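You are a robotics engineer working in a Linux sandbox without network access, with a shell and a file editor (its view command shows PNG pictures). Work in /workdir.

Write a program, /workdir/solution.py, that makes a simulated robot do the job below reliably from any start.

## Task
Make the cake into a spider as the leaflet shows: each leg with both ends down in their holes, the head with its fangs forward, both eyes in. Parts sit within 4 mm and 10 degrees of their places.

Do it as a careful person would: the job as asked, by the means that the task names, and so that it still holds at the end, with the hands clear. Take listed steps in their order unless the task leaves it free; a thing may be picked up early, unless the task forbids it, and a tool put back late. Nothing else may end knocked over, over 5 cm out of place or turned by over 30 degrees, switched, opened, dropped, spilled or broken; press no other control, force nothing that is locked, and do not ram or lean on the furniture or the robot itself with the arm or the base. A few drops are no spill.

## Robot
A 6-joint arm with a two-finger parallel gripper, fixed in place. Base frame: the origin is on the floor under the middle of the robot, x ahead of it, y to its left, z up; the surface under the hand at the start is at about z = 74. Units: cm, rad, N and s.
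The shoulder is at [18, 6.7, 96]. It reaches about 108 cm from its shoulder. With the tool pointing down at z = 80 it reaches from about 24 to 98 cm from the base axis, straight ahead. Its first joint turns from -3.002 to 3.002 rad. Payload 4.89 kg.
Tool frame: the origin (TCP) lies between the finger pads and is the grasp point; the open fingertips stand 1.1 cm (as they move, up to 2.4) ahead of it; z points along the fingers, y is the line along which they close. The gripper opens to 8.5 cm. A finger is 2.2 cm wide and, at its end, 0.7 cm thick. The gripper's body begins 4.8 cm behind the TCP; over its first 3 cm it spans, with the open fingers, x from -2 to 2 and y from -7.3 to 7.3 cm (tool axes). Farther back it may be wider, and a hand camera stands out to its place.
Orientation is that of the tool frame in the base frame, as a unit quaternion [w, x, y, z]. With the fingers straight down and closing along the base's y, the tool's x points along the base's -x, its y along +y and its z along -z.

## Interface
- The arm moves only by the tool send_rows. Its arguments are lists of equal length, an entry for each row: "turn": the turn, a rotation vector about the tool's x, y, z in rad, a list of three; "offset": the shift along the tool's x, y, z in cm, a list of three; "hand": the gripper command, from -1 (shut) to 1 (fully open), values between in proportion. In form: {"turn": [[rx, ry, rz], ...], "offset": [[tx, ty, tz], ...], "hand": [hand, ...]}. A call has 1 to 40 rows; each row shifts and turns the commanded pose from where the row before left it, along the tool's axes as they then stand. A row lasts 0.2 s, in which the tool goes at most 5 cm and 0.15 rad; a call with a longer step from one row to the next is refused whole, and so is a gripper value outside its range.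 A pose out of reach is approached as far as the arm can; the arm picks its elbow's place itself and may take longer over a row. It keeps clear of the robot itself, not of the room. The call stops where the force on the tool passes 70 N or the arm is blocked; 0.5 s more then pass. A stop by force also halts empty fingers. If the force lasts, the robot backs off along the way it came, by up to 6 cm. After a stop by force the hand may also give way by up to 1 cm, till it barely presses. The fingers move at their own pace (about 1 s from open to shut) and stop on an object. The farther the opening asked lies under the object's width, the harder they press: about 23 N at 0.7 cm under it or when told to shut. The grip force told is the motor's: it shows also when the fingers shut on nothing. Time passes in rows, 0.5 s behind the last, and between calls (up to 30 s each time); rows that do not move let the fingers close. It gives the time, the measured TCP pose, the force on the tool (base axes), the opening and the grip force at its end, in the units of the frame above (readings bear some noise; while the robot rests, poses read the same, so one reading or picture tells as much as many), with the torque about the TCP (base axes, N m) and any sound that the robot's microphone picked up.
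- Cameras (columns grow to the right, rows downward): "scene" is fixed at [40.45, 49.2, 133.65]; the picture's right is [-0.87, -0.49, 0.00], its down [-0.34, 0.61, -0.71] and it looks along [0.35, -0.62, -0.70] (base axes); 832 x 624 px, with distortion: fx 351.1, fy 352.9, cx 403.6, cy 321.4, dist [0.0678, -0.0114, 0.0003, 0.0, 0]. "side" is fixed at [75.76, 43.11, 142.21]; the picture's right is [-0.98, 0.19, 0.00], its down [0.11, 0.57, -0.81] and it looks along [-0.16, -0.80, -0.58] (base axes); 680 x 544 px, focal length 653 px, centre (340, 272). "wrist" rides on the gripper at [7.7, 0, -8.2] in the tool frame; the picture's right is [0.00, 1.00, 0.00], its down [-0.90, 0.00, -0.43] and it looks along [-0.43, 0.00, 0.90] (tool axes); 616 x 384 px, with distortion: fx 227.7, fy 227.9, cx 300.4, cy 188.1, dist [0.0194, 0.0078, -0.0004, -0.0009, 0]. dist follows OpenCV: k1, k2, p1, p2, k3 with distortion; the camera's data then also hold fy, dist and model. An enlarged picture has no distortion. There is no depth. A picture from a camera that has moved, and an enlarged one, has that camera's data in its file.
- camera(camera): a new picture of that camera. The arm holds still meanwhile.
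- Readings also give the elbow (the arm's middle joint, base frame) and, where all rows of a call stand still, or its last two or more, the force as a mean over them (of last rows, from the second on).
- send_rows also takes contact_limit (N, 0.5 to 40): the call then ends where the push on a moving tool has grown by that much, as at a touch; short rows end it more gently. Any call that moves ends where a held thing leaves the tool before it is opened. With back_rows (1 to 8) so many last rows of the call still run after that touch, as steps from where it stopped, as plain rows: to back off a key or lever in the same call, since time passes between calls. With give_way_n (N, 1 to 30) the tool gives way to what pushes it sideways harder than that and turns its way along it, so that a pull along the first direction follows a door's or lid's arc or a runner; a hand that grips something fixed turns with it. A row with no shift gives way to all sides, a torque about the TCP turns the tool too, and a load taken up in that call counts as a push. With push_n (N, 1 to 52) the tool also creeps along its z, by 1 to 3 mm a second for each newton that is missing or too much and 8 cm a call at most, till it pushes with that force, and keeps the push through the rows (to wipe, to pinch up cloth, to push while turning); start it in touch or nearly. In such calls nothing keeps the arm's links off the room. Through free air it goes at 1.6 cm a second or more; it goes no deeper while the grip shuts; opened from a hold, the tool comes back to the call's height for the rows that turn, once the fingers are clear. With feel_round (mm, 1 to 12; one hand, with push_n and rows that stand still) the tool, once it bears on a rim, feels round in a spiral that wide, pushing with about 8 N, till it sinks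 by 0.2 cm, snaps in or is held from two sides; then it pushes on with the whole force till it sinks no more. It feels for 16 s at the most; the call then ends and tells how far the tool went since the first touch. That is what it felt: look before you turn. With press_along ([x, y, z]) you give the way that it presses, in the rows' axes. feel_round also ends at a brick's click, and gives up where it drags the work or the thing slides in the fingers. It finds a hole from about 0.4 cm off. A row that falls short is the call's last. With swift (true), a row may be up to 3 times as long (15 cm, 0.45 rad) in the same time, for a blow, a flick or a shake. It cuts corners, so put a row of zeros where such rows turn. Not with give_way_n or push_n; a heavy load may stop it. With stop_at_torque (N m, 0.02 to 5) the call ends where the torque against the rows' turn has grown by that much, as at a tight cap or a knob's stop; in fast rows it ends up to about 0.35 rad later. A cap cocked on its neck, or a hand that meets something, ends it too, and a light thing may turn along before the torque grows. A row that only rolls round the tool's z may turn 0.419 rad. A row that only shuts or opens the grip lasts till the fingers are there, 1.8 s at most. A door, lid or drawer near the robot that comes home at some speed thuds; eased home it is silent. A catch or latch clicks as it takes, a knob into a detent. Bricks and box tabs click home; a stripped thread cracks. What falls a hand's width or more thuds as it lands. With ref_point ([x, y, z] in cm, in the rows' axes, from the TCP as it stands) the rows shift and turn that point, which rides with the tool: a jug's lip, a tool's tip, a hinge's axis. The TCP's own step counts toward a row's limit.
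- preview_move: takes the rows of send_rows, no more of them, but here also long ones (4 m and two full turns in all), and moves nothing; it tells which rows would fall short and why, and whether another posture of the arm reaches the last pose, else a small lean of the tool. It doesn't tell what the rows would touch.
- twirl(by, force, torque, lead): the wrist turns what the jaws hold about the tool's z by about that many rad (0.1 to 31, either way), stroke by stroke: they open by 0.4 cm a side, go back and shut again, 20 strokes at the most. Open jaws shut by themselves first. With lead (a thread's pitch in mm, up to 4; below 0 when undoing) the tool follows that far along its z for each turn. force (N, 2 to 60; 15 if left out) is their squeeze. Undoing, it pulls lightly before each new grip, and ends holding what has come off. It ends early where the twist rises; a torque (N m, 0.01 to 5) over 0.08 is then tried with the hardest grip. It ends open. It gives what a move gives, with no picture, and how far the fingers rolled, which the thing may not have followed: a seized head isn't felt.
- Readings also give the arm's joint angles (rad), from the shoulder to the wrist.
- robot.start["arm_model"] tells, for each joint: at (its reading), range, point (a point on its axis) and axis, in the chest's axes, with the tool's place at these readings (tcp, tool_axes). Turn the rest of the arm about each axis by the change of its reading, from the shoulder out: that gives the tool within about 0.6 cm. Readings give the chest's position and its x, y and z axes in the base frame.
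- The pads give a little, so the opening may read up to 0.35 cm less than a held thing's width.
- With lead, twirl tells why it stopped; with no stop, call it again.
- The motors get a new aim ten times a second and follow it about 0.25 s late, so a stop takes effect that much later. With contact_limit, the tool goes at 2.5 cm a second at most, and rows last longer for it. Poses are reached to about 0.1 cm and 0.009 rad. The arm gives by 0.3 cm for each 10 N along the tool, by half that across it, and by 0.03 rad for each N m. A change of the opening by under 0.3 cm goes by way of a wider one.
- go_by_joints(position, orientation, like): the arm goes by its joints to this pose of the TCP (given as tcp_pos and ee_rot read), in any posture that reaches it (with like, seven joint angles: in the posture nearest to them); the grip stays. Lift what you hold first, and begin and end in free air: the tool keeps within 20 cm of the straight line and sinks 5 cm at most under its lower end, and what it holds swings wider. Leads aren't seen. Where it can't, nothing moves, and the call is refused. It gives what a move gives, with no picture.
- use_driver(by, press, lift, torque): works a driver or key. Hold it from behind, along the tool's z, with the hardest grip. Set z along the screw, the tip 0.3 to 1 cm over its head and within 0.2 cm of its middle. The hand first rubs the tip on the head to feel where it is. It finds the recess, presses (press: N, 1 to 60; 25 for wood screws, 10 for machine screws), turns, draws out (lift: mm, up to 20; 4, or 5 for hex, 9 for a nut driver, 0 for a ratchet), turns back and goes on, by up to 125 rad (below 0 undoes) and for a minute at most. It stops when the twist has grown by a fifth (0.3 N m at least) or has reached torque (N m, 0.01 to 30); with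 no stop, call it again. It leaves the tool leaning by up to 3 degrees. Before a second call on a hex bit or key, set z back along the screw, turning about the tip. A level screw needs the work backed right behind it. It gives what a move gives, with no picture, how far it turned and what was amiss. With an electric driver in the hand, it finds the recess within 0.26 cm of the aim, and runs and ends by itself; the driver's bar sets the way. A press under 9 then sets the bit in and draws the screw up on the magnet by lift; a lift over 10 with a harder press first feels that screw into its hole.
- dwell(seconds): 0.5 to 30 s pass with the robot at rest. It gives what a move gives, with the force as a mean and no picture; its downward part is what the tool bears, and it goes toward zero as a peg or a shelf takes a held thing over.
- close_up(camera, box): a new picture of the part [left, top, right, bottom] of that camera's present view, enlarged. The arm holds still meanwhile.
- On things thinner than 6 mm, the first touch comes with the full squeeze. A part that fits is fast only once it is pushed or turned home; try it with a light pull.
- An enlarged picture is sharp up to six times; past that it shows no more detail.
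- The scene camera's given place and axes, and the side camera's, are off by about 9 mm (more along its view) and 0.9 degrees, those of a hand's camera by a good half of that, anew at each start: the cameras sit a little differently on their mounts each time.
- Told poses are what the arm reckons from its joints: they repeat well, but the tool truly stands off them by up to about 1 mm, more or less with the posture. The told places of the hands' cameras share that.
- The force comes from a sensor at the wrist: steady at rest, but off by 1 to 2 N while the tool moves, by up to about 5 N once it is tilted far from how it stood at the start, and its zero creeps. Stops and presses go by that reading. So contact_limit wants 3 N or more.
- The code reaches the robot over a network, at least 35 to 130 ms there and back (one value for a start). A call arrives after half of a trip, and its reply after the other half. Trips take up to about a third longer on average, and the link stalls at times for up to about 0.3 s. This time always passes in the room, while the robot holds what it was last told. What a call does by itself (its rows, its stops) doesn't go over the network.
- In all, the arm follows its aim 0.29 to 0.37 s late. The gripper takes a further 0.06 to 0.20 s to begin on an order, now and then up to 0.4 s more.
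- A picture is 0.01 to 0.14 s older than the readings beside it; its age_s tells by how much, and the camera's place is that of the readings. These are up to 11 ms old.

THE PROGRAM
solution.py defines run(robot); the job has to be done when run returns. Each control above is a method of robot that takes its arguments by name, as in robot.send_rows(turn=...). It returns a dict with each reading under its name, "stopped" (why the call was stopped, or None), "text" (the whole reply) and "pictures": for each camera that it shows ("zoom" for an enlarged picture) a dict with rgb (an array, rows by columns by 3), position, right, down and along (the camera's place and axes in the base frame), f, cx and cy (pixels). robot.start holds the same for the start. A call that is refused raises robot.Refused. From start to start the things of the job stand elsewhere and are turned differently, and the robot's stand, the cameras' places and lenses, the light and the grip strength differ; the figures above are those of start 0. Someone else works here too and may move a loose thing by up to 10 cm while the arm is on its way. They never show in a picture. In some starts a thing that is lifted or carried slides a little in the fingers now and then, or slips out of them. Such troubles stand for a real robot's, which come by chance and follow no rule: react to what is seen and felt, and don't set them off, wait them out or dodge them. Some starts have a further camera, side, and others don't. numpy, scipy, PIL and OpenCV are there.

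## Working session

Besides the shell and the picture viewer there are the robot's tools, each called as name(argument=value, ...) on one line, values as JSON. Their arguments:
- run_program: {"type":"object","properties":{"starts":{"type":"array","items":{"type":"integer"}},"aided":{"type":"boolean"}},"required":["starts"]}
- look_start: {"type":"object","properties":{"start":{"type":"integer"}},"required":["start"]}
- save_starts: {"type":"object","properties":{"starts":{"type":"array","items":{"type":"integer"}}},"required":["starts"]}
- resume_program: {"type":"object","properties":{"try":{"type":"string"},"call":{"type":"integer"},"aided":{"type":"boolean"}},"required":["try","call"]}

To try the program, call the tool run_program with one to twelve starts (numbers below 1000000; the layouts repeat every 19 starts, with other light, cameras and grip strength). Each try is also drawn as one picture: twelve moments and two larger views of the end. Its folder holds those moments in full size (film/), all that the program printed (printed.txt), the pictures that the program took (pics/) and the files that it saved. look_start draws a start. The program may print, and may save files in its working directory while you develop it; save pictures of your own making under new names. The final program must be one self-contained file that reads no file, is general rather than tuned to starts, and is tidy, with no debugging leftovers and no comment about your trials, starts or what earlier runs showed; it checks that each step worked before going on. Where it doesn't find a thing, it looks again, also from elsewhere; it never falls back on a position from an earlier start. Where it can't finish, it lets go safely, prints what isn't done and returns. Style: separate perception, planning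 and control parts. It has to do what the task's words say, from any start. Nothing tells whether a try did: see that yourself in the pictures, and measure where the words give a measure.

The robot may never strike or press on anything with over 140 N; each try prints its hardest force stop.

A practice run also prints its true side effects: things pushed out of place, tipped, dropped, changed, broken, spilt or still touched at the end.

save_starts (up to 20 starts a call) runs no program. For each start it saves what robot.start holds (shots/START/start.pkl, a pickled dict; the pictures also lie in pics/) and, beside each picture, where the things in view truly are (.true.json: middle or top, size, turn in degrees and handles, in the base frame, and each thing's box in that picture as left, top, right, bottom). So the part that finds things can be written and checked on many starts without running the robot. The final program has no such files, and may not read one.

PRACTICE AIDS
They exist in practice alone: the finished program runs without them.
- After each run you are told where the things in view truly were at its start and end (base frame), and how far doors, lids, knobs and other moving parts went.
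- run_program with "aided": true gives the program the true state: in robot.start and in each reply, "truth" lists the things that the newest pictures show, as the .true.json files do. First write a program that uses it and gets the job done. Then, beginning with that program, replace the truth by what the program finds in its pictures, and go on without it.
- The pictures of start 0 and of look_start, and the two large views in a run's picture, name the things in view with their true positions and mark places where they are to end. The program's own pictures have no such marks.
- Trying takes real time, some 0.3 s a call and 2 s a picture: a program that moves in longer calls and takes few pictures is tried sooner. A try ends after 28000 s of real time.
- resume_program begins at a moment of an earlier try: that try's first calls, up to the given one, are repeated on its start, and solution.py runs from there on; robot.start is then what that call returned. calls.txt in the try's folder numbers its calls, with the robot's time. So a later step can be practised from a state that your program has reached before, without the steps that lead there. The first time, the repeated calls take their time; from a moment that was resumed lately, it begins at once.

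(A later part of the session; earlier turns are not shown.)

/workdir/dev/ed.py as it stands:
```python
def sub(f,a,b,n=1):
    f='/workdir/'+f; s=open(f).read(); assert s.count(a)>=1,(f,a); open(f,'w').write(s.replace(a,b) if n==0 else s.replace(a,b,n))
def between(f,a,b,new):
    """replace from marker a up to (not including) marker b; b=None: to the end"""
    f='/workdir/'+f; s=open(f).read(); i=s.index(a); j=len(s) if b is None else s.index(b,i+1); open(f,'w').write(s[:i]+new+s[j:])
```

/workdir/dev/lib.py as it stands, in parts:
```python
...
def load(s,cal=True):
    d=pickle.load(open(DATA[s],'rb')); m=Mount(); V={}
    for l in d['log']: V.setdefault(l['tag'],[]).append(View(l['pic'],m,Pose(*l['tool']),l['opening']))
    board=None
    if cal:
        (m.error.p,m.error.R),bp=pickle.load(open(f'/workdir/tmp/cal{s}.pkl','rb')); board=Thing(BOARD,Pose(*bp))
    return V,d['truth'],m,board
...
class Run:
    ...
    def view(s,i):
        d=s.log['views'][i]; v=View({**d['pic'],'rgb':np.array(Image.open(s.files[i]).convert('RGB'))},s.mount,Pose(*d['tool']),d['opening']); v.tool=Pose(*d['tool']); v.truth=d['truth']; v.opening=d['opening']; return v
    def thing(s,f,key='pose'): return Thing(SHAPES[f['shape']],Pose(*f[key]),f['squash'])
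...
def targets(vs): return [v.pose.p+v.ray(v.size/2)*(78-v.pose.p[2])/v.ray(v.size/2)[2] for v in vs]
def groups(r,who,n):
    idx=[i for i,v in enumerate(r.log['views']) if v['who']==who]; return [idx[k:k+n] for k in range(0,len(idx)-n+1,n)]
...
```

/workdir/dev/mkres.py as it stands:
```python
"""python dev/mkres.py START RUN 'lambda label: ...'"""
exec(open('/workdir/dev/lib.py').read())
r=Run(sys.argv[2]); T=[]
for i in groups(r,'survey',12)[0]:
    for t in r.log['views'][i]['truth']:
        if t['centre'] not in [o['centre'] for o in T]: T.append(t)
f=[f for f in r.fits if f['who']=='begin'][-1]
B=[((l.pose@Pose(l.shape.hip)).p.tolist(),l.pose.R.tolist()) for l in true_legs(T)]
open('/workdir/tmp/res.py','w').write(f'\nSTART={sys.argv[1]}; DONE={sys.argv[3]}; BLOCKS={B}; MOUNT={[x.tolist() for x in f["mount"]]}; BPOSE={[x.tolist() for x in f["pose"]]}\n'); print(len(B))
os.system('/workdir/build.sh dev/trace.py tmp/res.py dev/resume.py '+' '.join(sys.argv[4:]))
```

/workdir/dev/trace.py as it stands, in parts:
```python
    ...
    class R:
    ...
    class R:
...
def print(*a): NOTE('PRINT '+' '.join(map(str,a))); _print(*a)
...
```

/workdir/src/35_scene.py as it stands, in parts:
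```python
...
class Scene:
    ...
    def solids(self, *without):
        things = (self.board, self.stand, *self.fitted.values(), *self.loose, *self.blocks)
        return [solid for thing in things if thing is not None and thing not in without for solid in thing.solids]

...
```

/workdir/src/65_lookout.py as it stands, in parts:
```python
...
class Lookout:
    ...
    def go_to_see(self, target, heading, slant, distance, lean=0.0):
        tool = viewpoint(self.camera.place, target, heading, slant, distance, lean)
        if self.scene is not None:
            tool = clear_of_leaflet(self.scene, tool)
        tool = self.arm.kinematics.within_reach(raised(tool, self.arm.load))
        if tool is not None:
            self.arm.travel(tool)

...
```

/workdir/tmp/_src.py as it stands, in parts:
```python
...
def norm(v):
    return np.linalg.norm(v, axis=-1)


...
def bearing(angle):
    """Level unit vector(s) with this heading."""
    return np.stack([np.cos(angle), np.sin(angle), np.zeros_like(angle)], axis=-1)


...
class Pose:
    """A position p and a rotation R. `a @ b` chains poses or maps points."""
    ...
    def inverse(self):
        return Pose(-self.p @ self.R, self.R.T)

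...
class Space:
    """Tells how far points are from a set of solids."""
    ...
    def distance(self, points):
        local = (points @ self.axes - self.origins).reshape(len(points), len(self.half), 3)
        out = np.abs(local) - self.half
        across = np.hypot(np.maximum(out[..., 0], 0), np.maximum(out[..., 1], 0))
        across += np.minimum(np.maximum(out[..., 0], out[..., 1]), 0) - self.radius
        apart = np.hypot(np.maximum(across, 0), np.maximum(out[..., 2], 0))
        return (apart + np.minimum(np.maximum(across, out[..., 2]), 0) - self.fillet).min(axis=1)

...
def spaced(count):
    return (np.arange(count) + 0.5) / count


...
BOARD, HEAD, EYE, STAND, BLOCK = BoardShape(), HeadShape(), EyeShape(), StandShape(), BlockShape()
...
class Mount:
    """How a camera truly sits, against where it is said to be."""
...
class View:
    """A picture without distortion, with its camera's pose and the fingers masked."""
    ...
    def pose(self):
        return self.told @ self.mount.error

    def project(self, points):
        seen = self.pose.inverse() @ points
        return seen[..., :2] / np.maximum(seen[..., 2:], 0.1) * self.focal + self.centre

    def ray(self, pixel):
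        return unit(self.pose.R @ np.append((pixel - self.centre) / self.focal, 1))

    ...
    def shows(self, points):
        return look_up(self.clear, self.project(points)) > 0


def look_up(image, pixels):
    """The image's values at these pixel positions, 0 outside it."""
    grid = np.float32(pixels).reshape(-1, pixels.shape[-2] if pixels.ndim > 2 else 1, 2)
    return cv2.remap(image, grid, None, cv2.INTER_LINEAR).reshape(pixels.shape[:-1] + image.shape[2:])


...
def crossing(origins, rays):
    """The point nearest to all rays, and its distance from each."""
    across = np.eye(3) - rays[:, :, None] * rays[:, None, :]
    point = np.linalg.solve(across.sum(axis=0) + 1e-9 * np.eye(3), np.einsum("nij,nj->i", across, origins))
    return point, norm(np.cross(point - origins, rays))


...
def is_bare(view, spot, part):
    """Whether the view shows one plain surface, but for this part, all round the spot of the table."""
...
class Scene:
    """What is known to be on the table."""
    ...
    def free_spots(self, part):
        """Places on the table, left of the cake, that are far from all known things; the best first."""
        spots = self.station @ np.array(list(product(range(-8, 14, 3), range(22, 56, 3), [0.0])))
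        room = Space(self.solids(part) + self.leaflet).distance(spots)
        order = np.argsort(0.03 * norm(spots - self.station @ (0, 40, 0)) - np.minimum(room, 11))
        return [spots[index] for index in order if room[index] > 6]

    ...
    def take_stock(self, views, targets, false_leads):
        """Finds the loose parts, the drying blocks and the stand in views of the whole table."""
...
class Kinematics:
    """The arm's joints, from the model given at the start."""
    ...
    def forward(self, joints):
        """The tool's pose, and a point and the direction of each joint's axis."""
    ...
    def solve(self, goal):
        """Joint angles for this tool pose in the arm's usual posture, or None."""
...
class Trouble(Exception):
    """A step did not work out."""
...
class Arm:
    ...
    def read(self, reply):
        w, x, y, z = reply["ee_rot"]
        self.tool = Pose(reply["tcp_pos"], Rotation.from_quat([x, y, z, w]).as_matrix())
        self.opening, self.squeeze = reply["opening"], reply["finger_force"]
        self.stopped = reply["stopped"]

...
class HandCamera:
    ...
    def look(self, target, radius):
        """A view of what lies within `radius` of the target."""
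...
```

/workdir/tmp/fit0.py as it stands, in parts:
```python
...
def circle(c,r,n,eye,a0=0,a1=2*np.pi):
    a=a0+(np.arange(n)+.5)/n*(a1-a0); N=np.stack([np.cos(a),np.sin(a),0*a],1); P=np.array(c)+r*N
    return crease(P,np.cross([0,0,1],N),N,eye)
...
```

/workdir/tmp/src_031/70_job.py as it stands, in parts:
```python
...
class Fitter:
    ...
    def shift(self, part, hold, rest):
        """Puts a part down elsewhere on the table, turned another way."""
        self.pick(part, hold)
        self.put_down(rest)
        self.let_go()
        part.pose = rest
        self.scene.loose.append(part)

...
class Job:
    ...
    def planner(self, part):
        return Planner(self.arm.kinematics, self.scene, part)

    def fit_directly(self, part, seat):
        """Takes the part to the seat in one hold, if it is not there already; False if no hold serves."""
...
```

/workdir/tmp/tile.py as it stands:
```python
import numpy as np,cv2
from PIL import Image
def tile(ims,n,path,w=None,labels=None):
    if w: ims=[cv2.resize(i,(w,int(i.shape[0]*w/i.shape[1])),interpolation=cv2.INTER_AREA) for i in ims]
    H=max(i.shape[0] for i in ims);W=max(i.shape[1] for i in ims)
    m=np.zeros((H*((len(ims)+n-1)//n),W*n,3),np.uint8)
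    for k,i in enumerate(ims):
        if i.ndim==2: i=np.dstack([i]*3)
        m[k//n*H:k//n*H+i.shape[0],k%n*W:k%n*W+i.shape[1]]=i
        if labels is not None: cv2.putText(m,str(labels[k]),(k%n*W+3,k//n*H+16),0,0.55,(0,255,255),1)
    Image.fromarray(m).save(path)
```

```bash
cd /workdir; cat > tmp/v.py <<'E'
exec(open('dev/lib.py').read())
ims=[]
for name in ['031_start11','031_start43','031_start47','031_start50']:
    r=Run(name)
    board=r.thing([f for f in r.fits if f['shape']=='cake board' and f['who'] in('calibrate','begin')][-1])
    g=groups(r,'survey',12)[0]; vs=[r.view(i) for i in g]; sc=Scene(board); sc.take_stock(vs,targets(vs),[])
    part=[p for p in sc.loose if p.shape is EYE][0]
    f,l=np.meshgrid(np.arange(-30,45,.2),np.arange(-55,65,.2),indexing='ij'); G=sc.station@np.dstack([f,l,0*f])
    im=np.zeros(f.shape+(3,),np.uint8); best=np.full(f.shape,1e9)
    for v in vs:
        d=norm(G-v.pose.p)+1e9*~v.shows(G); m=d<best; best[m]=d[m]; im[m]=look_up(v.rgb,v.project(G))[m]
    for s in sc.free_spots(part):
        a=sc.station.inverse()@s; cv2.circle(im,(int((a[1]+55)*5),int((a[0]+30)*5)),3,(0,255,0) if any(is_bare(v,s,part) for v in vs) else (255,0,0),-1)
    ims.append(im)
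tile(ims,2,'tmp/a.png')
E
python tmp/v.py
```

```text
(no output)
```

View /workdir/tmp/a.png

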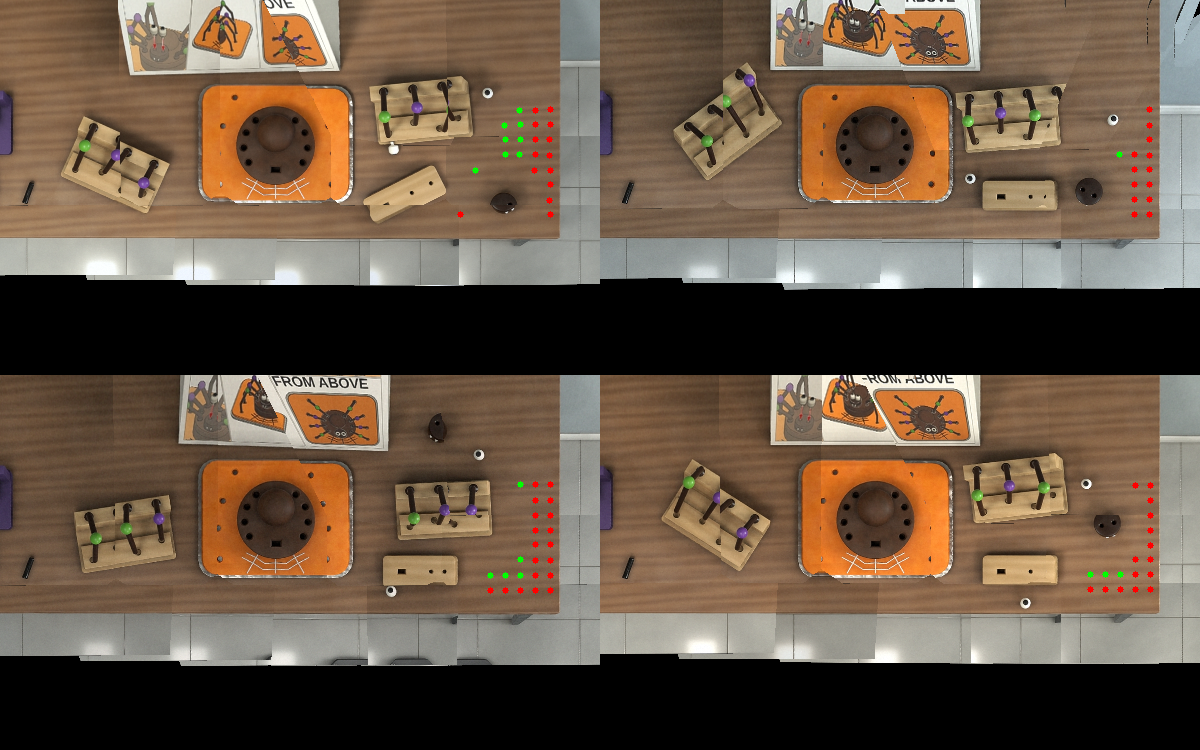

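```bash
cd /workdir; python - <<'E'
import sys; sys.path.insert(0,'dev')
from ed import *
between('src/65_lookout.py','    def bare_spot','    def inspect','''    def free_spots(self, part):
        """Spots of the table where the part might be put down; first those that the survey showed bare."""
        return sorted(self.scene.roomy_spots(part),
                      key=lambda spot: not any(is_bare(view, spot, part) for view in self.overview))

    def sees_bare(self, spot, part):
        self.go_to_see(spot, self.scene.station.heading, 0.38, 27)
        return is_bare(self.camera.look(spot, 7), spot, part)

''')
between('src/35_scene.py','    def free_spots','    def may_hold_part','''    def roomy_spots(self, part):
        """Places left of the cake that are far from all known things and near the robot; the best first."""
        spots = self.station @ np.array(list(product(range(-20, 14, 3), range(22, 56, 3), [0.0])))
        room = Space(self.solids(part) + self.leaflet).distance(spots)
        order = np.argsort(0.2 * np.maximum(norm(spots[:, :2]) - 72, 0) - np.minimum(room, 11))
        return [spots[index] for index in order if room[index] > 5]

''')
between('src/70_job.py','    def fill','    def check','''    def move_aside(self, part, place):
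        """Puts the part down on the table where, and as, it is better taken; False if there is no way."""
        for spot in self.lookout.free_spots(part)[:6]:
            detour = self.planner(part).detour(spot, place)
            if detour is not None and self.lookout.sees_bare(spot, part):
                self.fitter.shift(part, *detour)
                return True
        return False

    def fill(self, seat):
        """Fits a part to the seat, by way of the table if none can be taken there as it lies."""
        place = self.scene.place(seat)
        parts = [part for part in self.scene.loose if part.shape is seat.shape]
        parts.sort(key=lambda part: (part.pose.tilt < 0.8, norm(part.pose.p - place.p)))
        if any(self.fit_directly(part, seat) for part in parts):
            return
        for part in parts:
            for _ in range(4):
                if not self.move_aside(part, place):
                    break
                if self.fit_directly(part, seat):
                    return
        raise Trouble(f"no {seat.shape.name} to take")

''')
E
sed -i 's/sc.free_spots(part)/sc.roomy_spots(part)/' tmp/v.py; sed -i 's/    ims.append(im)/    ok=[s for s in sc.roomy_spots(part) if any(is_bare(v,s,part) for v in vs)]; print([(np.round(s[:2]).tolist(),round(norm(s[:2]))) for s in ok[:5]]); a=sc.station.inverse()@ok[0]; cv2.circle(im,(int((a[1]+55)*5),int((a[0]+30)*5)),8,(255,255,0),2); ims.append(im)/' tmp/v.py; python tmp/v.py; ls shots | tr '\n' ' '; grep -n "== shift" runs/031_start11/trace.txt
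```

```text
[([27.0, -72.0], 77), ([25.0, -70.0], 74), ([27.0, -68.0], 73), ([29.0, -74.0], 80), ([29.0, -62.0], 68)]
[([33.0, -95.0], 100), ([30.0, -97.0], 101), ([35.0, -97.0], 103), ([33.0, -99.0], 104), ([37.0, -95.0], 102)]
[([18.0, -50.0], 53), ([21.0, -47.0], 52), ([40.0, -71.0], 81), ([21.0, -52.0], 56), ([38.0, -69.0], 78)]
[([18.0, -64.0], 66), ([21.0, -61.0], 65), ([40.0, -85.0], 94), ([23.0, -59.0], 63), ([42.0, -83.0], 93)]
0 1 10 11 12 13 14 15 16 17 18 2 3 4 5 6 7 8 9 232:== shift eye t=624.1 call=321 from [ 43.6 -52.8  75. ] to [ 22.7 -63.6  74.9] tilt 98 lean=17
```

View /workdir/tmp/a.png

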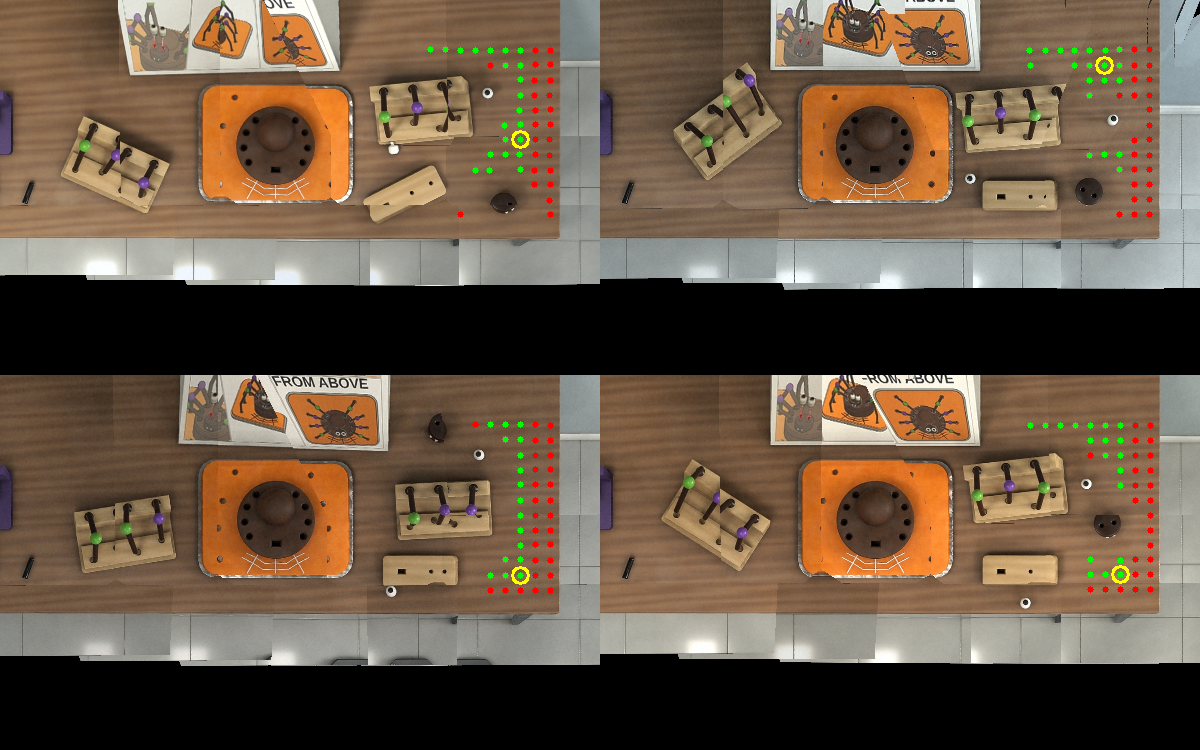

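save_starts(starts=[47])

```text
shots/47: start.pkl, pics/000_scene.true.json, pics/000_wrist.true.json, pics/000_side.true.json
```

```bash
cd /workdir; python - <<'E'
import sys; sys.path.insert(0,'dev')
from ed import *
sub('src/35_scene.py','"""Places left of the cake that are far from all known things and near the robot; the best first."""','"""Places round the cake that are far from all known things and near the robot; the best first."""')
sub('src/35_scene.py','range(22, 56, 3)','range(-32, 53, 3)')
sub('src/35_scene.py','0.2 * np.maximum(norm(spots[:, :2]) - 72, 0)','0.3 * np.maximum(norm(spots[:, :2]) - 72, 0)')
sub('dev/mkres.py',"f['who']=='begin'","f['who'] in('begin','calibrate')")
E
python tmp/v.py; sed -n 275,279p runs/031_start47/calls.txt; python dev/mkres.py 47 031_start47 'lambda l: "leg" in l'
```

```text
[([27.0, -72.0], 77), ([25.0, -70.0], 74), ([27.0, -68.0], 73), ([29.0, -62.0], 68), ([29.0, -74.0], 80)]
[([62.0, -27.0], 68), ([64.0, -25.0], 69), ([64.0, -29.0], 71), ([66.0, -23.0], 70), ([60.0, -29.0], 67)]
[([18.0, -50.0], 53), ([21.0, -47.0], 52), ([21.0, -52.0], 56), ([40.0, -71.0], 81), ([23.0, -45.0], 51)]
[([18.0, -64.0], 66), ([21.0, -61.0], 65), ([23.0, -59.0], 63), ([67.0, -15.0], 69), ([25.0, -61.0], 66)]
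275 491.8 s send_rows
276 492.7 s send_rows
277 493.6 s send_rows
278 494.5 s send_rows
279 495.3 s send_rows
1885 solution.py
8
```

resume_program(try="031_start47", call=276, aided=true)

```text
start 47: the program ran to its end; ended at 1028 s after 302 calls; force stops 0; side effects: none; picture: runs/033_start47/film.png
truly, at the start (base frame, cm): long chocolate leg middle [84.2, 6.8, 80.2], turned 144.0 degrees; short chocolate leg middle [82.0, 2.5, 79.6], turned 144.0 degrees; long chocolate leg middle [78.6, -0.9, 80.2], turned 144.0 degrees; short chocolate leg middle [76.4, -5.3, 79.6], turned 144.0 degrees; long chocolate leg middle [43.7, -42.9, 80.2], turned 138.0 degrees; short chocolate leg middle [41.1, -47.0, 79.6], turned 138.0 degrees; long chocolate leg middle [37.3, -50.0, 80.2], turned 138.0 degrees; short chocolate leg middle [34.6, -54.1, 79.6], turned 138.0 degrees; chocolate spider head middle [50.2, -57.9, 75.9], turned -173.0 degrees; sugar eye middle [33.9, -28.8, 75.5], turned 126.0 degrees; sugar eye middle [40.9, -60.7, 75.5], turned 25.0 degrees; drying block middle [38.5, -47.9, 77.1], turned -132.0 degrees; topper stand middle [33.2, -36.0, 75.1], turned -135.0 degrees
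truly, at the end (base frame, cm): long chocolate leg middle [62.0, -13.3, 80.2], turned 77.0 degrees; short chocolate leg middle [67.6, -19.0, 79.6], turned 21.0 degrees; long chocolate leg middle [68.9, -23.0, 80.2], turned -7.0 degrees; short chocolate leg middle [54.1, -27.1, 79.6], turned -139.0 degrees; long chocolate leg middle [61.2, -30.6, 80.2], turned -83.0 degrees; short chocolate leg middle [57.2, -29.4, 79.6], turned -111.0 degrees; long chocolate leg middle [51.5, -23.9, 80.2], turned -167.0 degrees; short chocolate leg middle [65.4, -15.8, 79.6], turned 49.0 degrees; chocolate spider head middle [18.6, -51.6, 75.9], turned 17.0 degrees; sugar eye middle [33.9, -28.8, 75.5], turned 126.0 degrees; sugar eye middle [40.9, -60.7, 75.5], turned 25.0 degrees; cake board middle [61.0, -22.7, 78.4], turned -135.0 degrees; leaflet middle [76.5, -40.9, 87.3], turned -137.0 degrees; drying block middle [79.6, 1.3, 77.1], turned -126.0 degrees
head: the arm was stopped (stopped in row 8: the arm was blocked (forearm on something outside); the commanded pose is now the measured one)
head: the head is not in the fingers
head: the head is not in the fingers
head: the arm fell short
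head: no head where it was seen
Not done: head, left eye, right eye
```

```bash
cd /workdir; grep -v "fit review" runs/033_start47/trace.txt | cut -c1-200
```

```text
  fit spot_stand topper stand v3 q=1.00 d=[-0.12 -0.06  0.02] r=[-0.  0.  1.]
survey: head [ 26.4 -61.9  75.3] t179; eye [ 33.9 -28.7  76. ] t0; eye [ 40.9 -60.6  76. ] t0 stand=True
  fit inspect head v15 q=0.81 d=[ 0.04  0.06 -0.13] r=[-1.   0.1  0.5]
inspect: head [ 26.41 -61.89  75.39] t180
NOTE bare v18 [ 18. -50.  74.] True
== shift head t=571.5 call=41 from [ 26.4 -61.9  75.4] to [ 18.4 -49.5  76.5] tilt 90 lean=47
  opening 5.94 -> 5.92 sq=0.1 f=[0.5, 0.9, 0.4]
  fit confirm head v19 q=0.77 d=[ 0.02 -0.02  0.06] r=[-0.1 -0.1 -0. ]
  creep(0.5, 4.0) left=[-0.01  0.01 -0.03] rot=0.3 f=[3.1, 2.4, 2.0] sq=0.0
  creep(0.3, 4.0) left=[-0.03  0.03 -0.  ] rot=0.2 f=[2.9, 2.0, 0.7] sq=0.1
  opening 4.66 -> 4.67 sq=1.4 f=[2.0, 1.8, 1.8]
  mean squeeze 1.10
  held head v20 q=0.74 d=[0. 0. 0.] r=[0. 0. 0.] z=77.79
  held head v21 q=0.99 d=[-0.52 -0.03  0.05] r=[ -0.1 -39.9  -0.1] z=79.42
  STOP call 57 stopped in row 8: the arm was blocked (forearm on something outside); the commanded pose i f=[-4.6, 1.8, -4.3] sq=1.4
PRINT head: the arm was stopped (stopped in row 8: the arm was blocked (forearm on something outside); the commanded pose is now the measured one)
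  held head v22 q=0.58 d=[-0.11  0.   -0.52] r=[  0.2 -30.7  -0.1] z=79.35
  creep(0.1, 4.0) left=[-0.09 -0.07  0.05] rot=0.3 f=[-1.4, -0.6, 0.3] sq=1.3
  opening 5.94 -> 5.96 sq=0.1 f=[-2.3, 0.3, -0.7]
  fit spot_stand topper stand v23 q=1.00 d=[-0.11 -0.04  0.01] r=[-0.  0.  1.]
survey: head [ 26.3 -62.   75.3] t179; eye [ 40.9 -60.6  76. ] t0; eye [ 33.9 -28.8  76. ] t0 stand=True
  fit inspect head v35 q=0.78 d=[ 0.06  0.03 -0.14] r=[-1.2 -0.2 -0.8]
inspect: head [ 26.28 -61.96  75.42] t180
NOTE bare v38 [ 18. -50.  74.] True
== shift head t=685.6 call=96 from [ 26.3 -62.   75.4] to [ 18.4 -49.5  76.5] tilt 90 lean=47
  opening 5.94 -> 5.96 sq=0.1 f=[0.0, 1.0, 0.0]
  fit confirm head v39 q=0.77 d=[ 0.04 -0.01  0.1 ] r=[ 0.1 -0.1 -0. ]
  creep(0.5, 4.0) left=[ 0.    0.12 -0.03] rot=0.3 f=[3.4, 3.0, 1.6] sq=0.0
  creep(0.3, 4.0) left=[-0.06 -0.    0.01] rot=0.4 f=[3.4, 2.2, 0.9] sq=0.0
  opening 4.66 -> 4.72 sq=0.8 f=[3.2, 2.0, 2.4]
  mean squeeze 0.80
  held head v40 q=0.71 d=[0. 0. 0.] r=[0. 0. 0.] z=77.79
  STOP call 109 stopped in row 20: the held thing left the tool; the commanded pose is now the measured on f=[-1.3, 1.7, -1.4] sq=0.0
  held head v41 q=0.00 d=[0. 0. 0.] r=[0. 0. 0.] z=88.32
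PRINT head: the head is not in the fingers
  opening 5.94 -> 5.96 sq=0.0 f=[-1.8, 0.5, -1.6]
  fit spot_stand topper stand v42 q=0.99 d=[-0.11 -0.05  0.03] r=[0. 0. 1.]
survey: head [ 17.8 -54.6  75.2] t179; eye [ 33.9 -28.8  76. ] t0; eye [ 40.9 -60.7  76. ] t0 stand=True
  fit inspect head v54 q=0.80 d=[ 0.02  0.07 -0.16] r=[-0.4 -0.  -0.6]
inspect: head [ 17.75 -54.51  75.41] t180
NOTE bare v57 [ 18. -54.  74.] False
NOTE bare v58 [ 18. -50.  74.] True
== shift head t=795.4 call=167 from [ 17.7 -54.5  75.4] to [ 18.4 -49.5  76.5] tilt 91 lean=49
  opening 5.94 -> 5.96 sq=0.0 f=[0.6, 1.5, -0.4]
  fit confirm head v59 q=0.79 d=[ 0.03 -0.01  0.07] r=[-0.3 -0.1  0.1]
  creep(0.5, 4.0) left=[ 0.06 -0.08 -0.01] rot=0.5 f=[2.7, -0.5, 2.2] sq=0.0
  creep(0.3, 4.0) left=[ 0.02 -0.03  0.01] rot=0.3 f=[2.0, -0.9, 1.7] sq=0.0
  opening 4.66 -> 4.72 sq=1.2 f=[1.6, -0.5, 2.8]
  mean squeeze 1.04
  held head v60 q=0.83 d=[0.   0.01 0.08] r=[0.  0.7 0. ] z=77.69
  STOP call 180 stopped in row 18: the held thing left the tool; the commanded pose is now the measured on f=[-1.0, 1.4, -1.4] sq=0.6
  held head v61 q=0.87 d=[-0.46  0.12  0.17] r=[ -6.3 -26.9  -0.7] z=88.01
  held head v62 q=0.03 d=[0. 0. 0.] r=[0. 0. 0.] z=79.49
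PRINT head: the head is not in the fingers
  opening 5.94 -> 5.96 sq=0.0 f=[-3.5, 1.3, -2.7]
  fit spot_stand topper stand v63 q=1.00 d=[-0.12 -0.04  0.03] r=[-0.  0.  1.]
survey: head [ 16.7 -53.7  75.3] t179; eye [ 40.9 -60.6  76. ] t0; eye [ 33.9 -28.8  76. ] t0 stand=True
  fit inspect head v75 q=0.79 d=[-0.01  0.06 -0.12] r=[-0.2 -0.4 -0.2]
inspect: head [ 16.67 -53.66  75.39] t179
NOTE bare v78 [ 18. -54.  74.] False
NOTE bare v79 [ 18. -50.  74.] True
== shift head t=909.2 call=240 from [ 16.7 -53.7  75.4] to [ 18.4 -49.5  76.5] tilt 91 lean=47
  opening 5.94 -> 5.96 sq=0.1 f=[0.0, 0.6, -0.5]
  fit confirm head v80 q=0.81 d=[0.03 0.   0.06] r=[-0.5 -0.2  0.1]
  creep(0.5, 4.0) left=[ 0.   -0.01  0.01] rot=0.3 f=[2.0, -0.3, 1.9] sq=0.0
  creep(0.3, 4.0) left=[-0.01  0.01 -0.07] rot=0.6 f=[1.9, -0.3, 1.9] sq=0.1
  opening 4.66 -> 4.72 sq=0.8 f=[2.5, -1.1, 1.9]
  mean squeeze 1.24
  held head v81 q=0.77 d=[0. 0. 0.] r=[0. 0. 0.] z=77.83
  STOP call 253 stopped in row 22: the held thing left the tool; the commanded pose is now the measured on f=[-1.9, 2.7, -2.4] sq=1.3
  held head v82 q=1.00 d=[-0.62  0.01  0.  ] r=[ -0.2 -41.8   0. ] z=87.99
  held head v83 q=0.68 d=[-0.21  0.    0.12] r=[ -0.2 -15.5   0.3] z=79.17
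PRINT head: the arm fell short
  opening 5.94 -> 5.96 sq=0.0 f=[-1.0, 2.3, -1.9]
  fit spot_stand topper stand v84 q=1.00 d=[-0.11 -0.03  0.01] r=[-0.   0.   1.1]
survey: head [ 66.1 -22.2  81. ] t31; eye [ 33.9 -28.8  76. ] t0; eye [ 40.9 -60.7  76. ] t0 stand=True
  fit inspect head v96 q=0.21 d=[ 0.01 -0.25  0.37] r=[-8.9 -4.2 -3.5]
PRINT head: no head where it was seen
PRINT Not done: head, left eye, right eye
end t=1028.4 cpu=48
```

View /workdir/runs/033_start47/film.png

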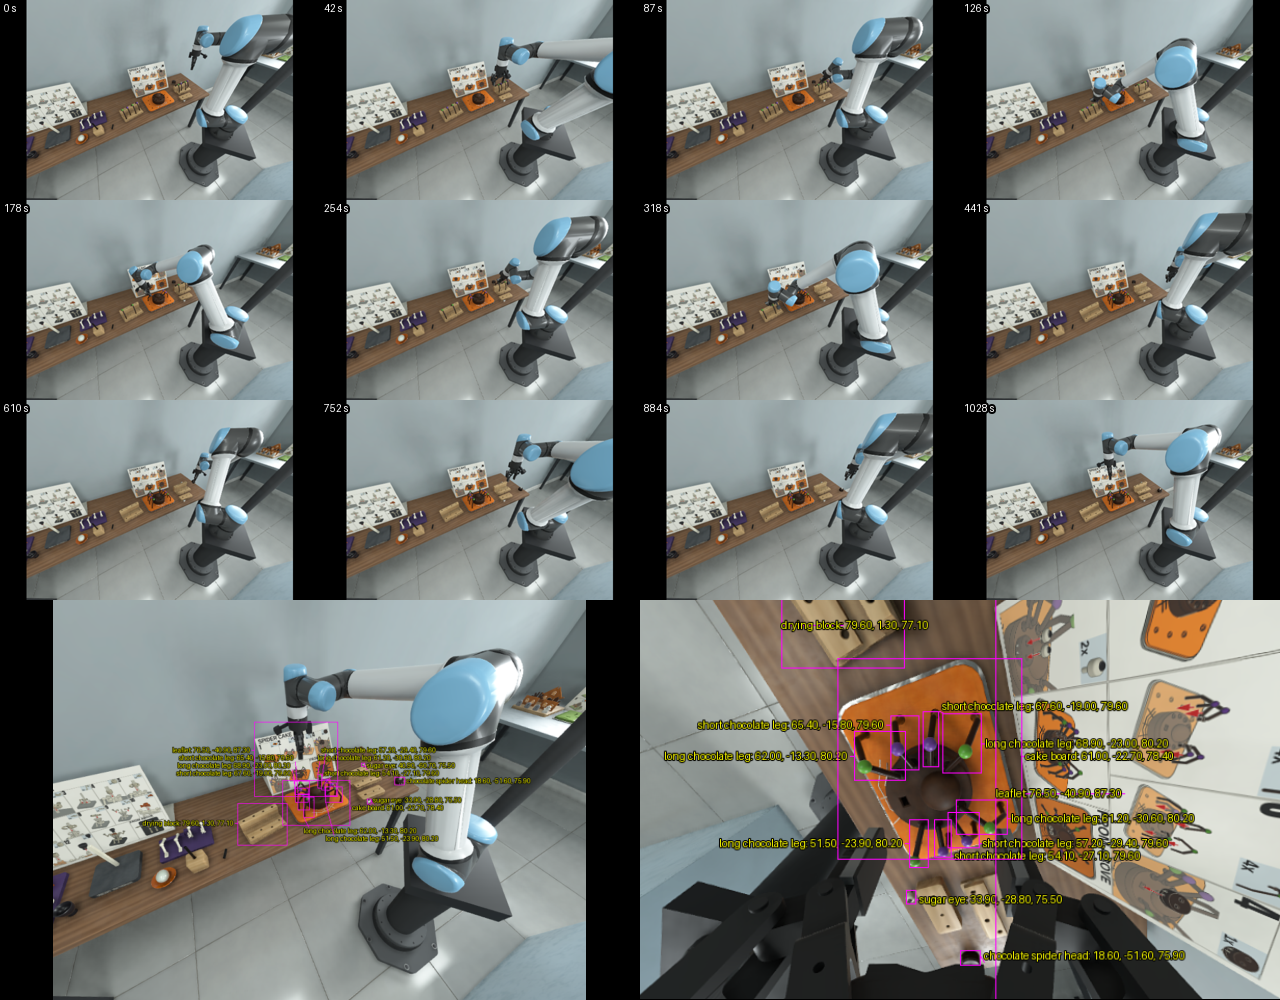

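```bash
cd /workdir; cat > tmp/v.py <<'E'
exec(open('dev/lib.py').read())
r=Run('033_start47'); st=pickle.load(open('shots/47/start.pkl','rb')); K=Kinematics(st)
print(st['arm_model']['point'],st['arm_model']['axis'],st['arm_model']['tcp'])
S=[s for s in r.log['sends'] if s['stopped']]; print(S[0])
ims=[]
for i in (21,83):
    tool=Pose(*r.log['views'][i]['tool']); q=K.solve(tool); print(tool.p,tool.R[:,2],q); print(K.forward(q)[1])
q=K.solve(Pose(S[0]['tcp'],r.log['views'][21]['tool'][1])); pts=K.forward(q)[1]; print(q,pts)
for name in ('scene','side'):
    if name in st['pictures']:
        v=View(st['pictures'][name],Mount()); im=v.rgb.copy()
        cv2.polylines(im,[np.int32(v.project(np.vstack([pts,S[0]['tcp']])))],False,(255,0,0),2); ims.append(im)
tile(ims,2,'tmp/a.png')
E
python tmp/v.py; cat shots/47/pics/000_scene.true.json | head -c 100; grep -c . runs/033_start47/calls.txt; ls runs/033_start47/film
```

```text
[[6.0, 0.0, 0.0], [19.22, 3.95, 0.0], [19.22, 3.95, 0.0], [8.34, -5.39, 42.1], [19.19, -41.68, 31.98], [31.36, -38.04, 31.98], [34.22, -47.62, 21.98]] [[0.0, 0.0, 1.0], [0.9581, 0.2864, 0.0], [0.0, 0.0, 0.0], [0.9581, 0.2864, 0.0], [-0.9581, -0.2864, 0.0], [-0.2864, 0.9581, 0.0003], [0.0001, 0.0003, -1.0]] [34.22, -47.62, 7.77]
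{'t': 602.6, 'tcp': [19.73, -47.82, 81.48], 'f': [-4.6, 1.8, -4.3], 'stopped': 'stopped in row 8: the arm was blocked (forearm on something outside); the commanded pose is now the measured one', 'opening': 4.67, 'squeeze': 1.4, 'text': ''}
[ 19.76 -48.49  81.17] [-0.588 -0.437 -0.68 ] [-1.223  0.57   2.242  3.112  2.349 -1.979]
[[  5.99   -0.008  95.99 ]
 [ 18.961   4.697  95.99 ]
 [ 14.469 -21.327 131.775]
 [ 18.798 -33.251  94.678]
 [ 30.738 -28.917  94.678]
 [ 28.114 -42.27   90.837]]
[ 19.1  -47.81  81.23] [-0.267 -0.677 -0.686] [-1.385  0.631  2.46   3.822  1.969 -2.722]
[[  5.99   -0.008  95.99 ]
 [ 19.549   2.547  95.99 ]
 [ 11.322 -24.513 130.313]
 [ 11.691 -26.463  91.157]
 [ 24.174 -24.108  91.156]
 [ 22.883 -38.188  90.978]]
[-1.219  0.554  2.258  3.109  2.35  -1.973] [[  5.99   -0.008  95.99 ]
 [ 18.939   4.755  95.99 ]
 [ 14.368 -20.755 132.133]
 [ 18.743 -32.638  95.029]
 [ 30.664 -28.25   95.028]
 [ 28.084 -41.6    91.147]]
{"time_s": 0.0, "things": [{"name": "long chocolate leg", "centre": [84.2, 6.8, 80.2], "size": [8.7,578
00_0s.png
01_42s.png
02_87s.png
03_126s.png
04_178s.png
05_254s.png
06_318s.png
07_441s.png
08_610s.png
09_752s.png
10_884s.png
11_1028s.png
```

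View /workdir/tmp/a.png

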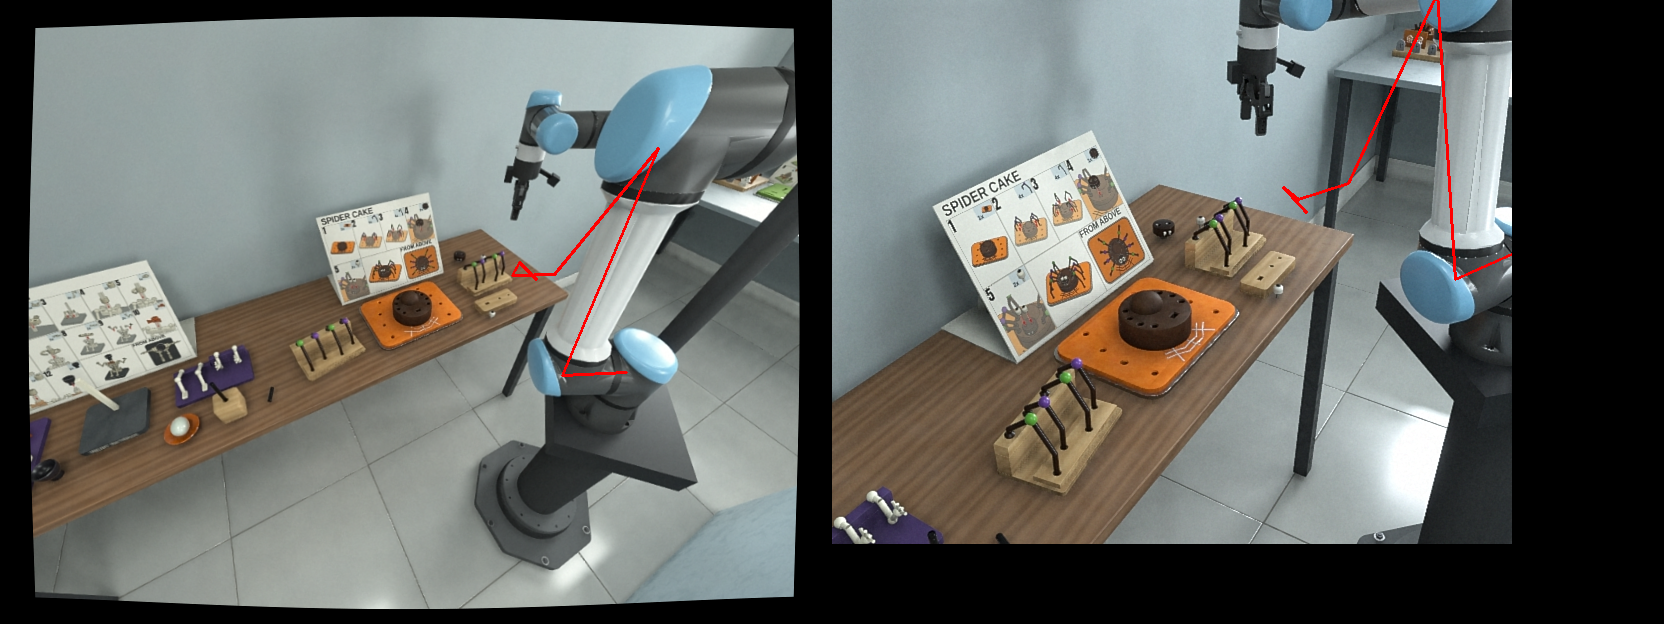

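```bash
cd /workdir; cat > tmp/v.py <<'E'
exec(open('dev/lib.py').read())
ims=[]
for s in (0,1,2,5,11,47):
    st=pickle.load(open(f'shots/{s}/start.pkl','rb')); p=st['pictures']['scene']; print(s,p['position'],p['along'],st['chest position'],list(st['pictures']))
    ims.append(View(p,Mount()).rgb)
tile(ims,3,'tmp/a.png',w=600,labels=[0,1,2,5,11,47])
E
python tmp/v.py
```

```text
0 [ 40.45  49.2  133.65] [ 0.35  -0.623 -0.7  ] [0.0, 0.0, 96.0] ['scene', 'wrist', 'side']
1 [ 40.37 -64.66 149.36] [ 0.285  0.263 -0.922] [0.0, -0.0, 95.99] ['scene', 'wrist', 'side']
2 [  5.67 -49.6  133.53] [ 0.529  0.316 -0.788] [-0.0, -0.01, 96.01] ['scene', 'wrist', 'side']
5 [  5.77 -50.23 149.55] [ 0.601 -0.186 -0.778] [0.02, 0.0, 96.01] ['scene', 'wrist', 'side']
11 [ 40.24  63.98 133.82] [ 0.188 -0.802 -0.567] [-0.0, 0.02, 96.01] ['scene', 'wrist', 'side']
47 [ 40.26  49.15 149.62] [ 0.204 -0.666 -0.717] [-0.01, -0.01, 95.99] ['scene', 'wrist', 'side']
```

View /workdir/tmp/a.png

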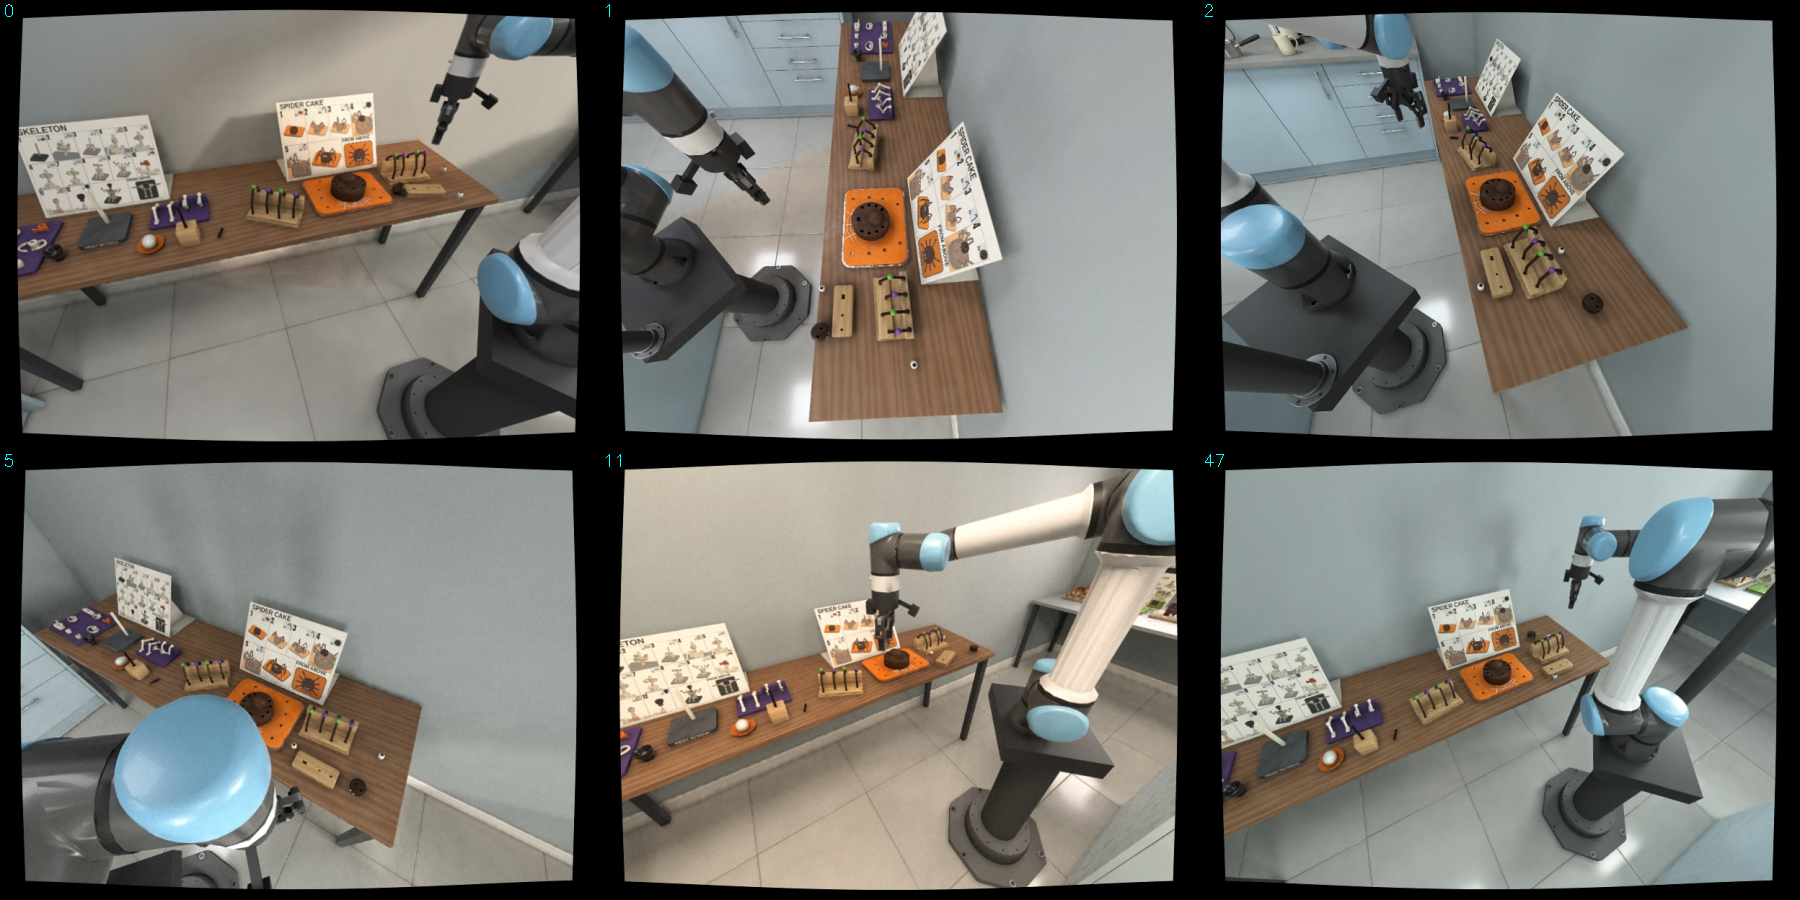

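```bash
cd /workdir; cat > tmp/v.py <<'E'
exec(open('dev/lib.py').read())
V={s:View(pickle.load(open(f'shots/{s}/start.pkl','rb'))['pictures']['scene'],Mount()) for s in (1,2,47,0,3,4)}
k=832/600
p,m=crossing(np.array([V[1].pose.p,V[2].pose.p]),np.array([V[1].ray(np.array([50,340])*k),V[2].ray(np.array([118,378])*k)])); print(p,m)
ims=[]
for s,v in V.items():
    im=v.rgb.copy()
    for z in range(0,70,5):
        cv2.polylines(im,[np.int32(v.project(p+z*Z+3*bearing(2*np.pi*spaced(16))))],True,(255,255,0),1)
    ims.append(im)
tile(ims,3,'tmp/a.png',w=500)
E
python tmp/v.py; grep -l -E "fell short|was blocked" runs/*/trace.txt runs/*/printed.txt | sort -u | tr '\n' ' '
```

```text
[ -9.337 -16.457  78.548] [0.082 0.082]
runs/027_start11/printed.txt runs/027_start11/trace.txt runs/033_start47/printed.txt runs/033_start47/trace.txt 
```

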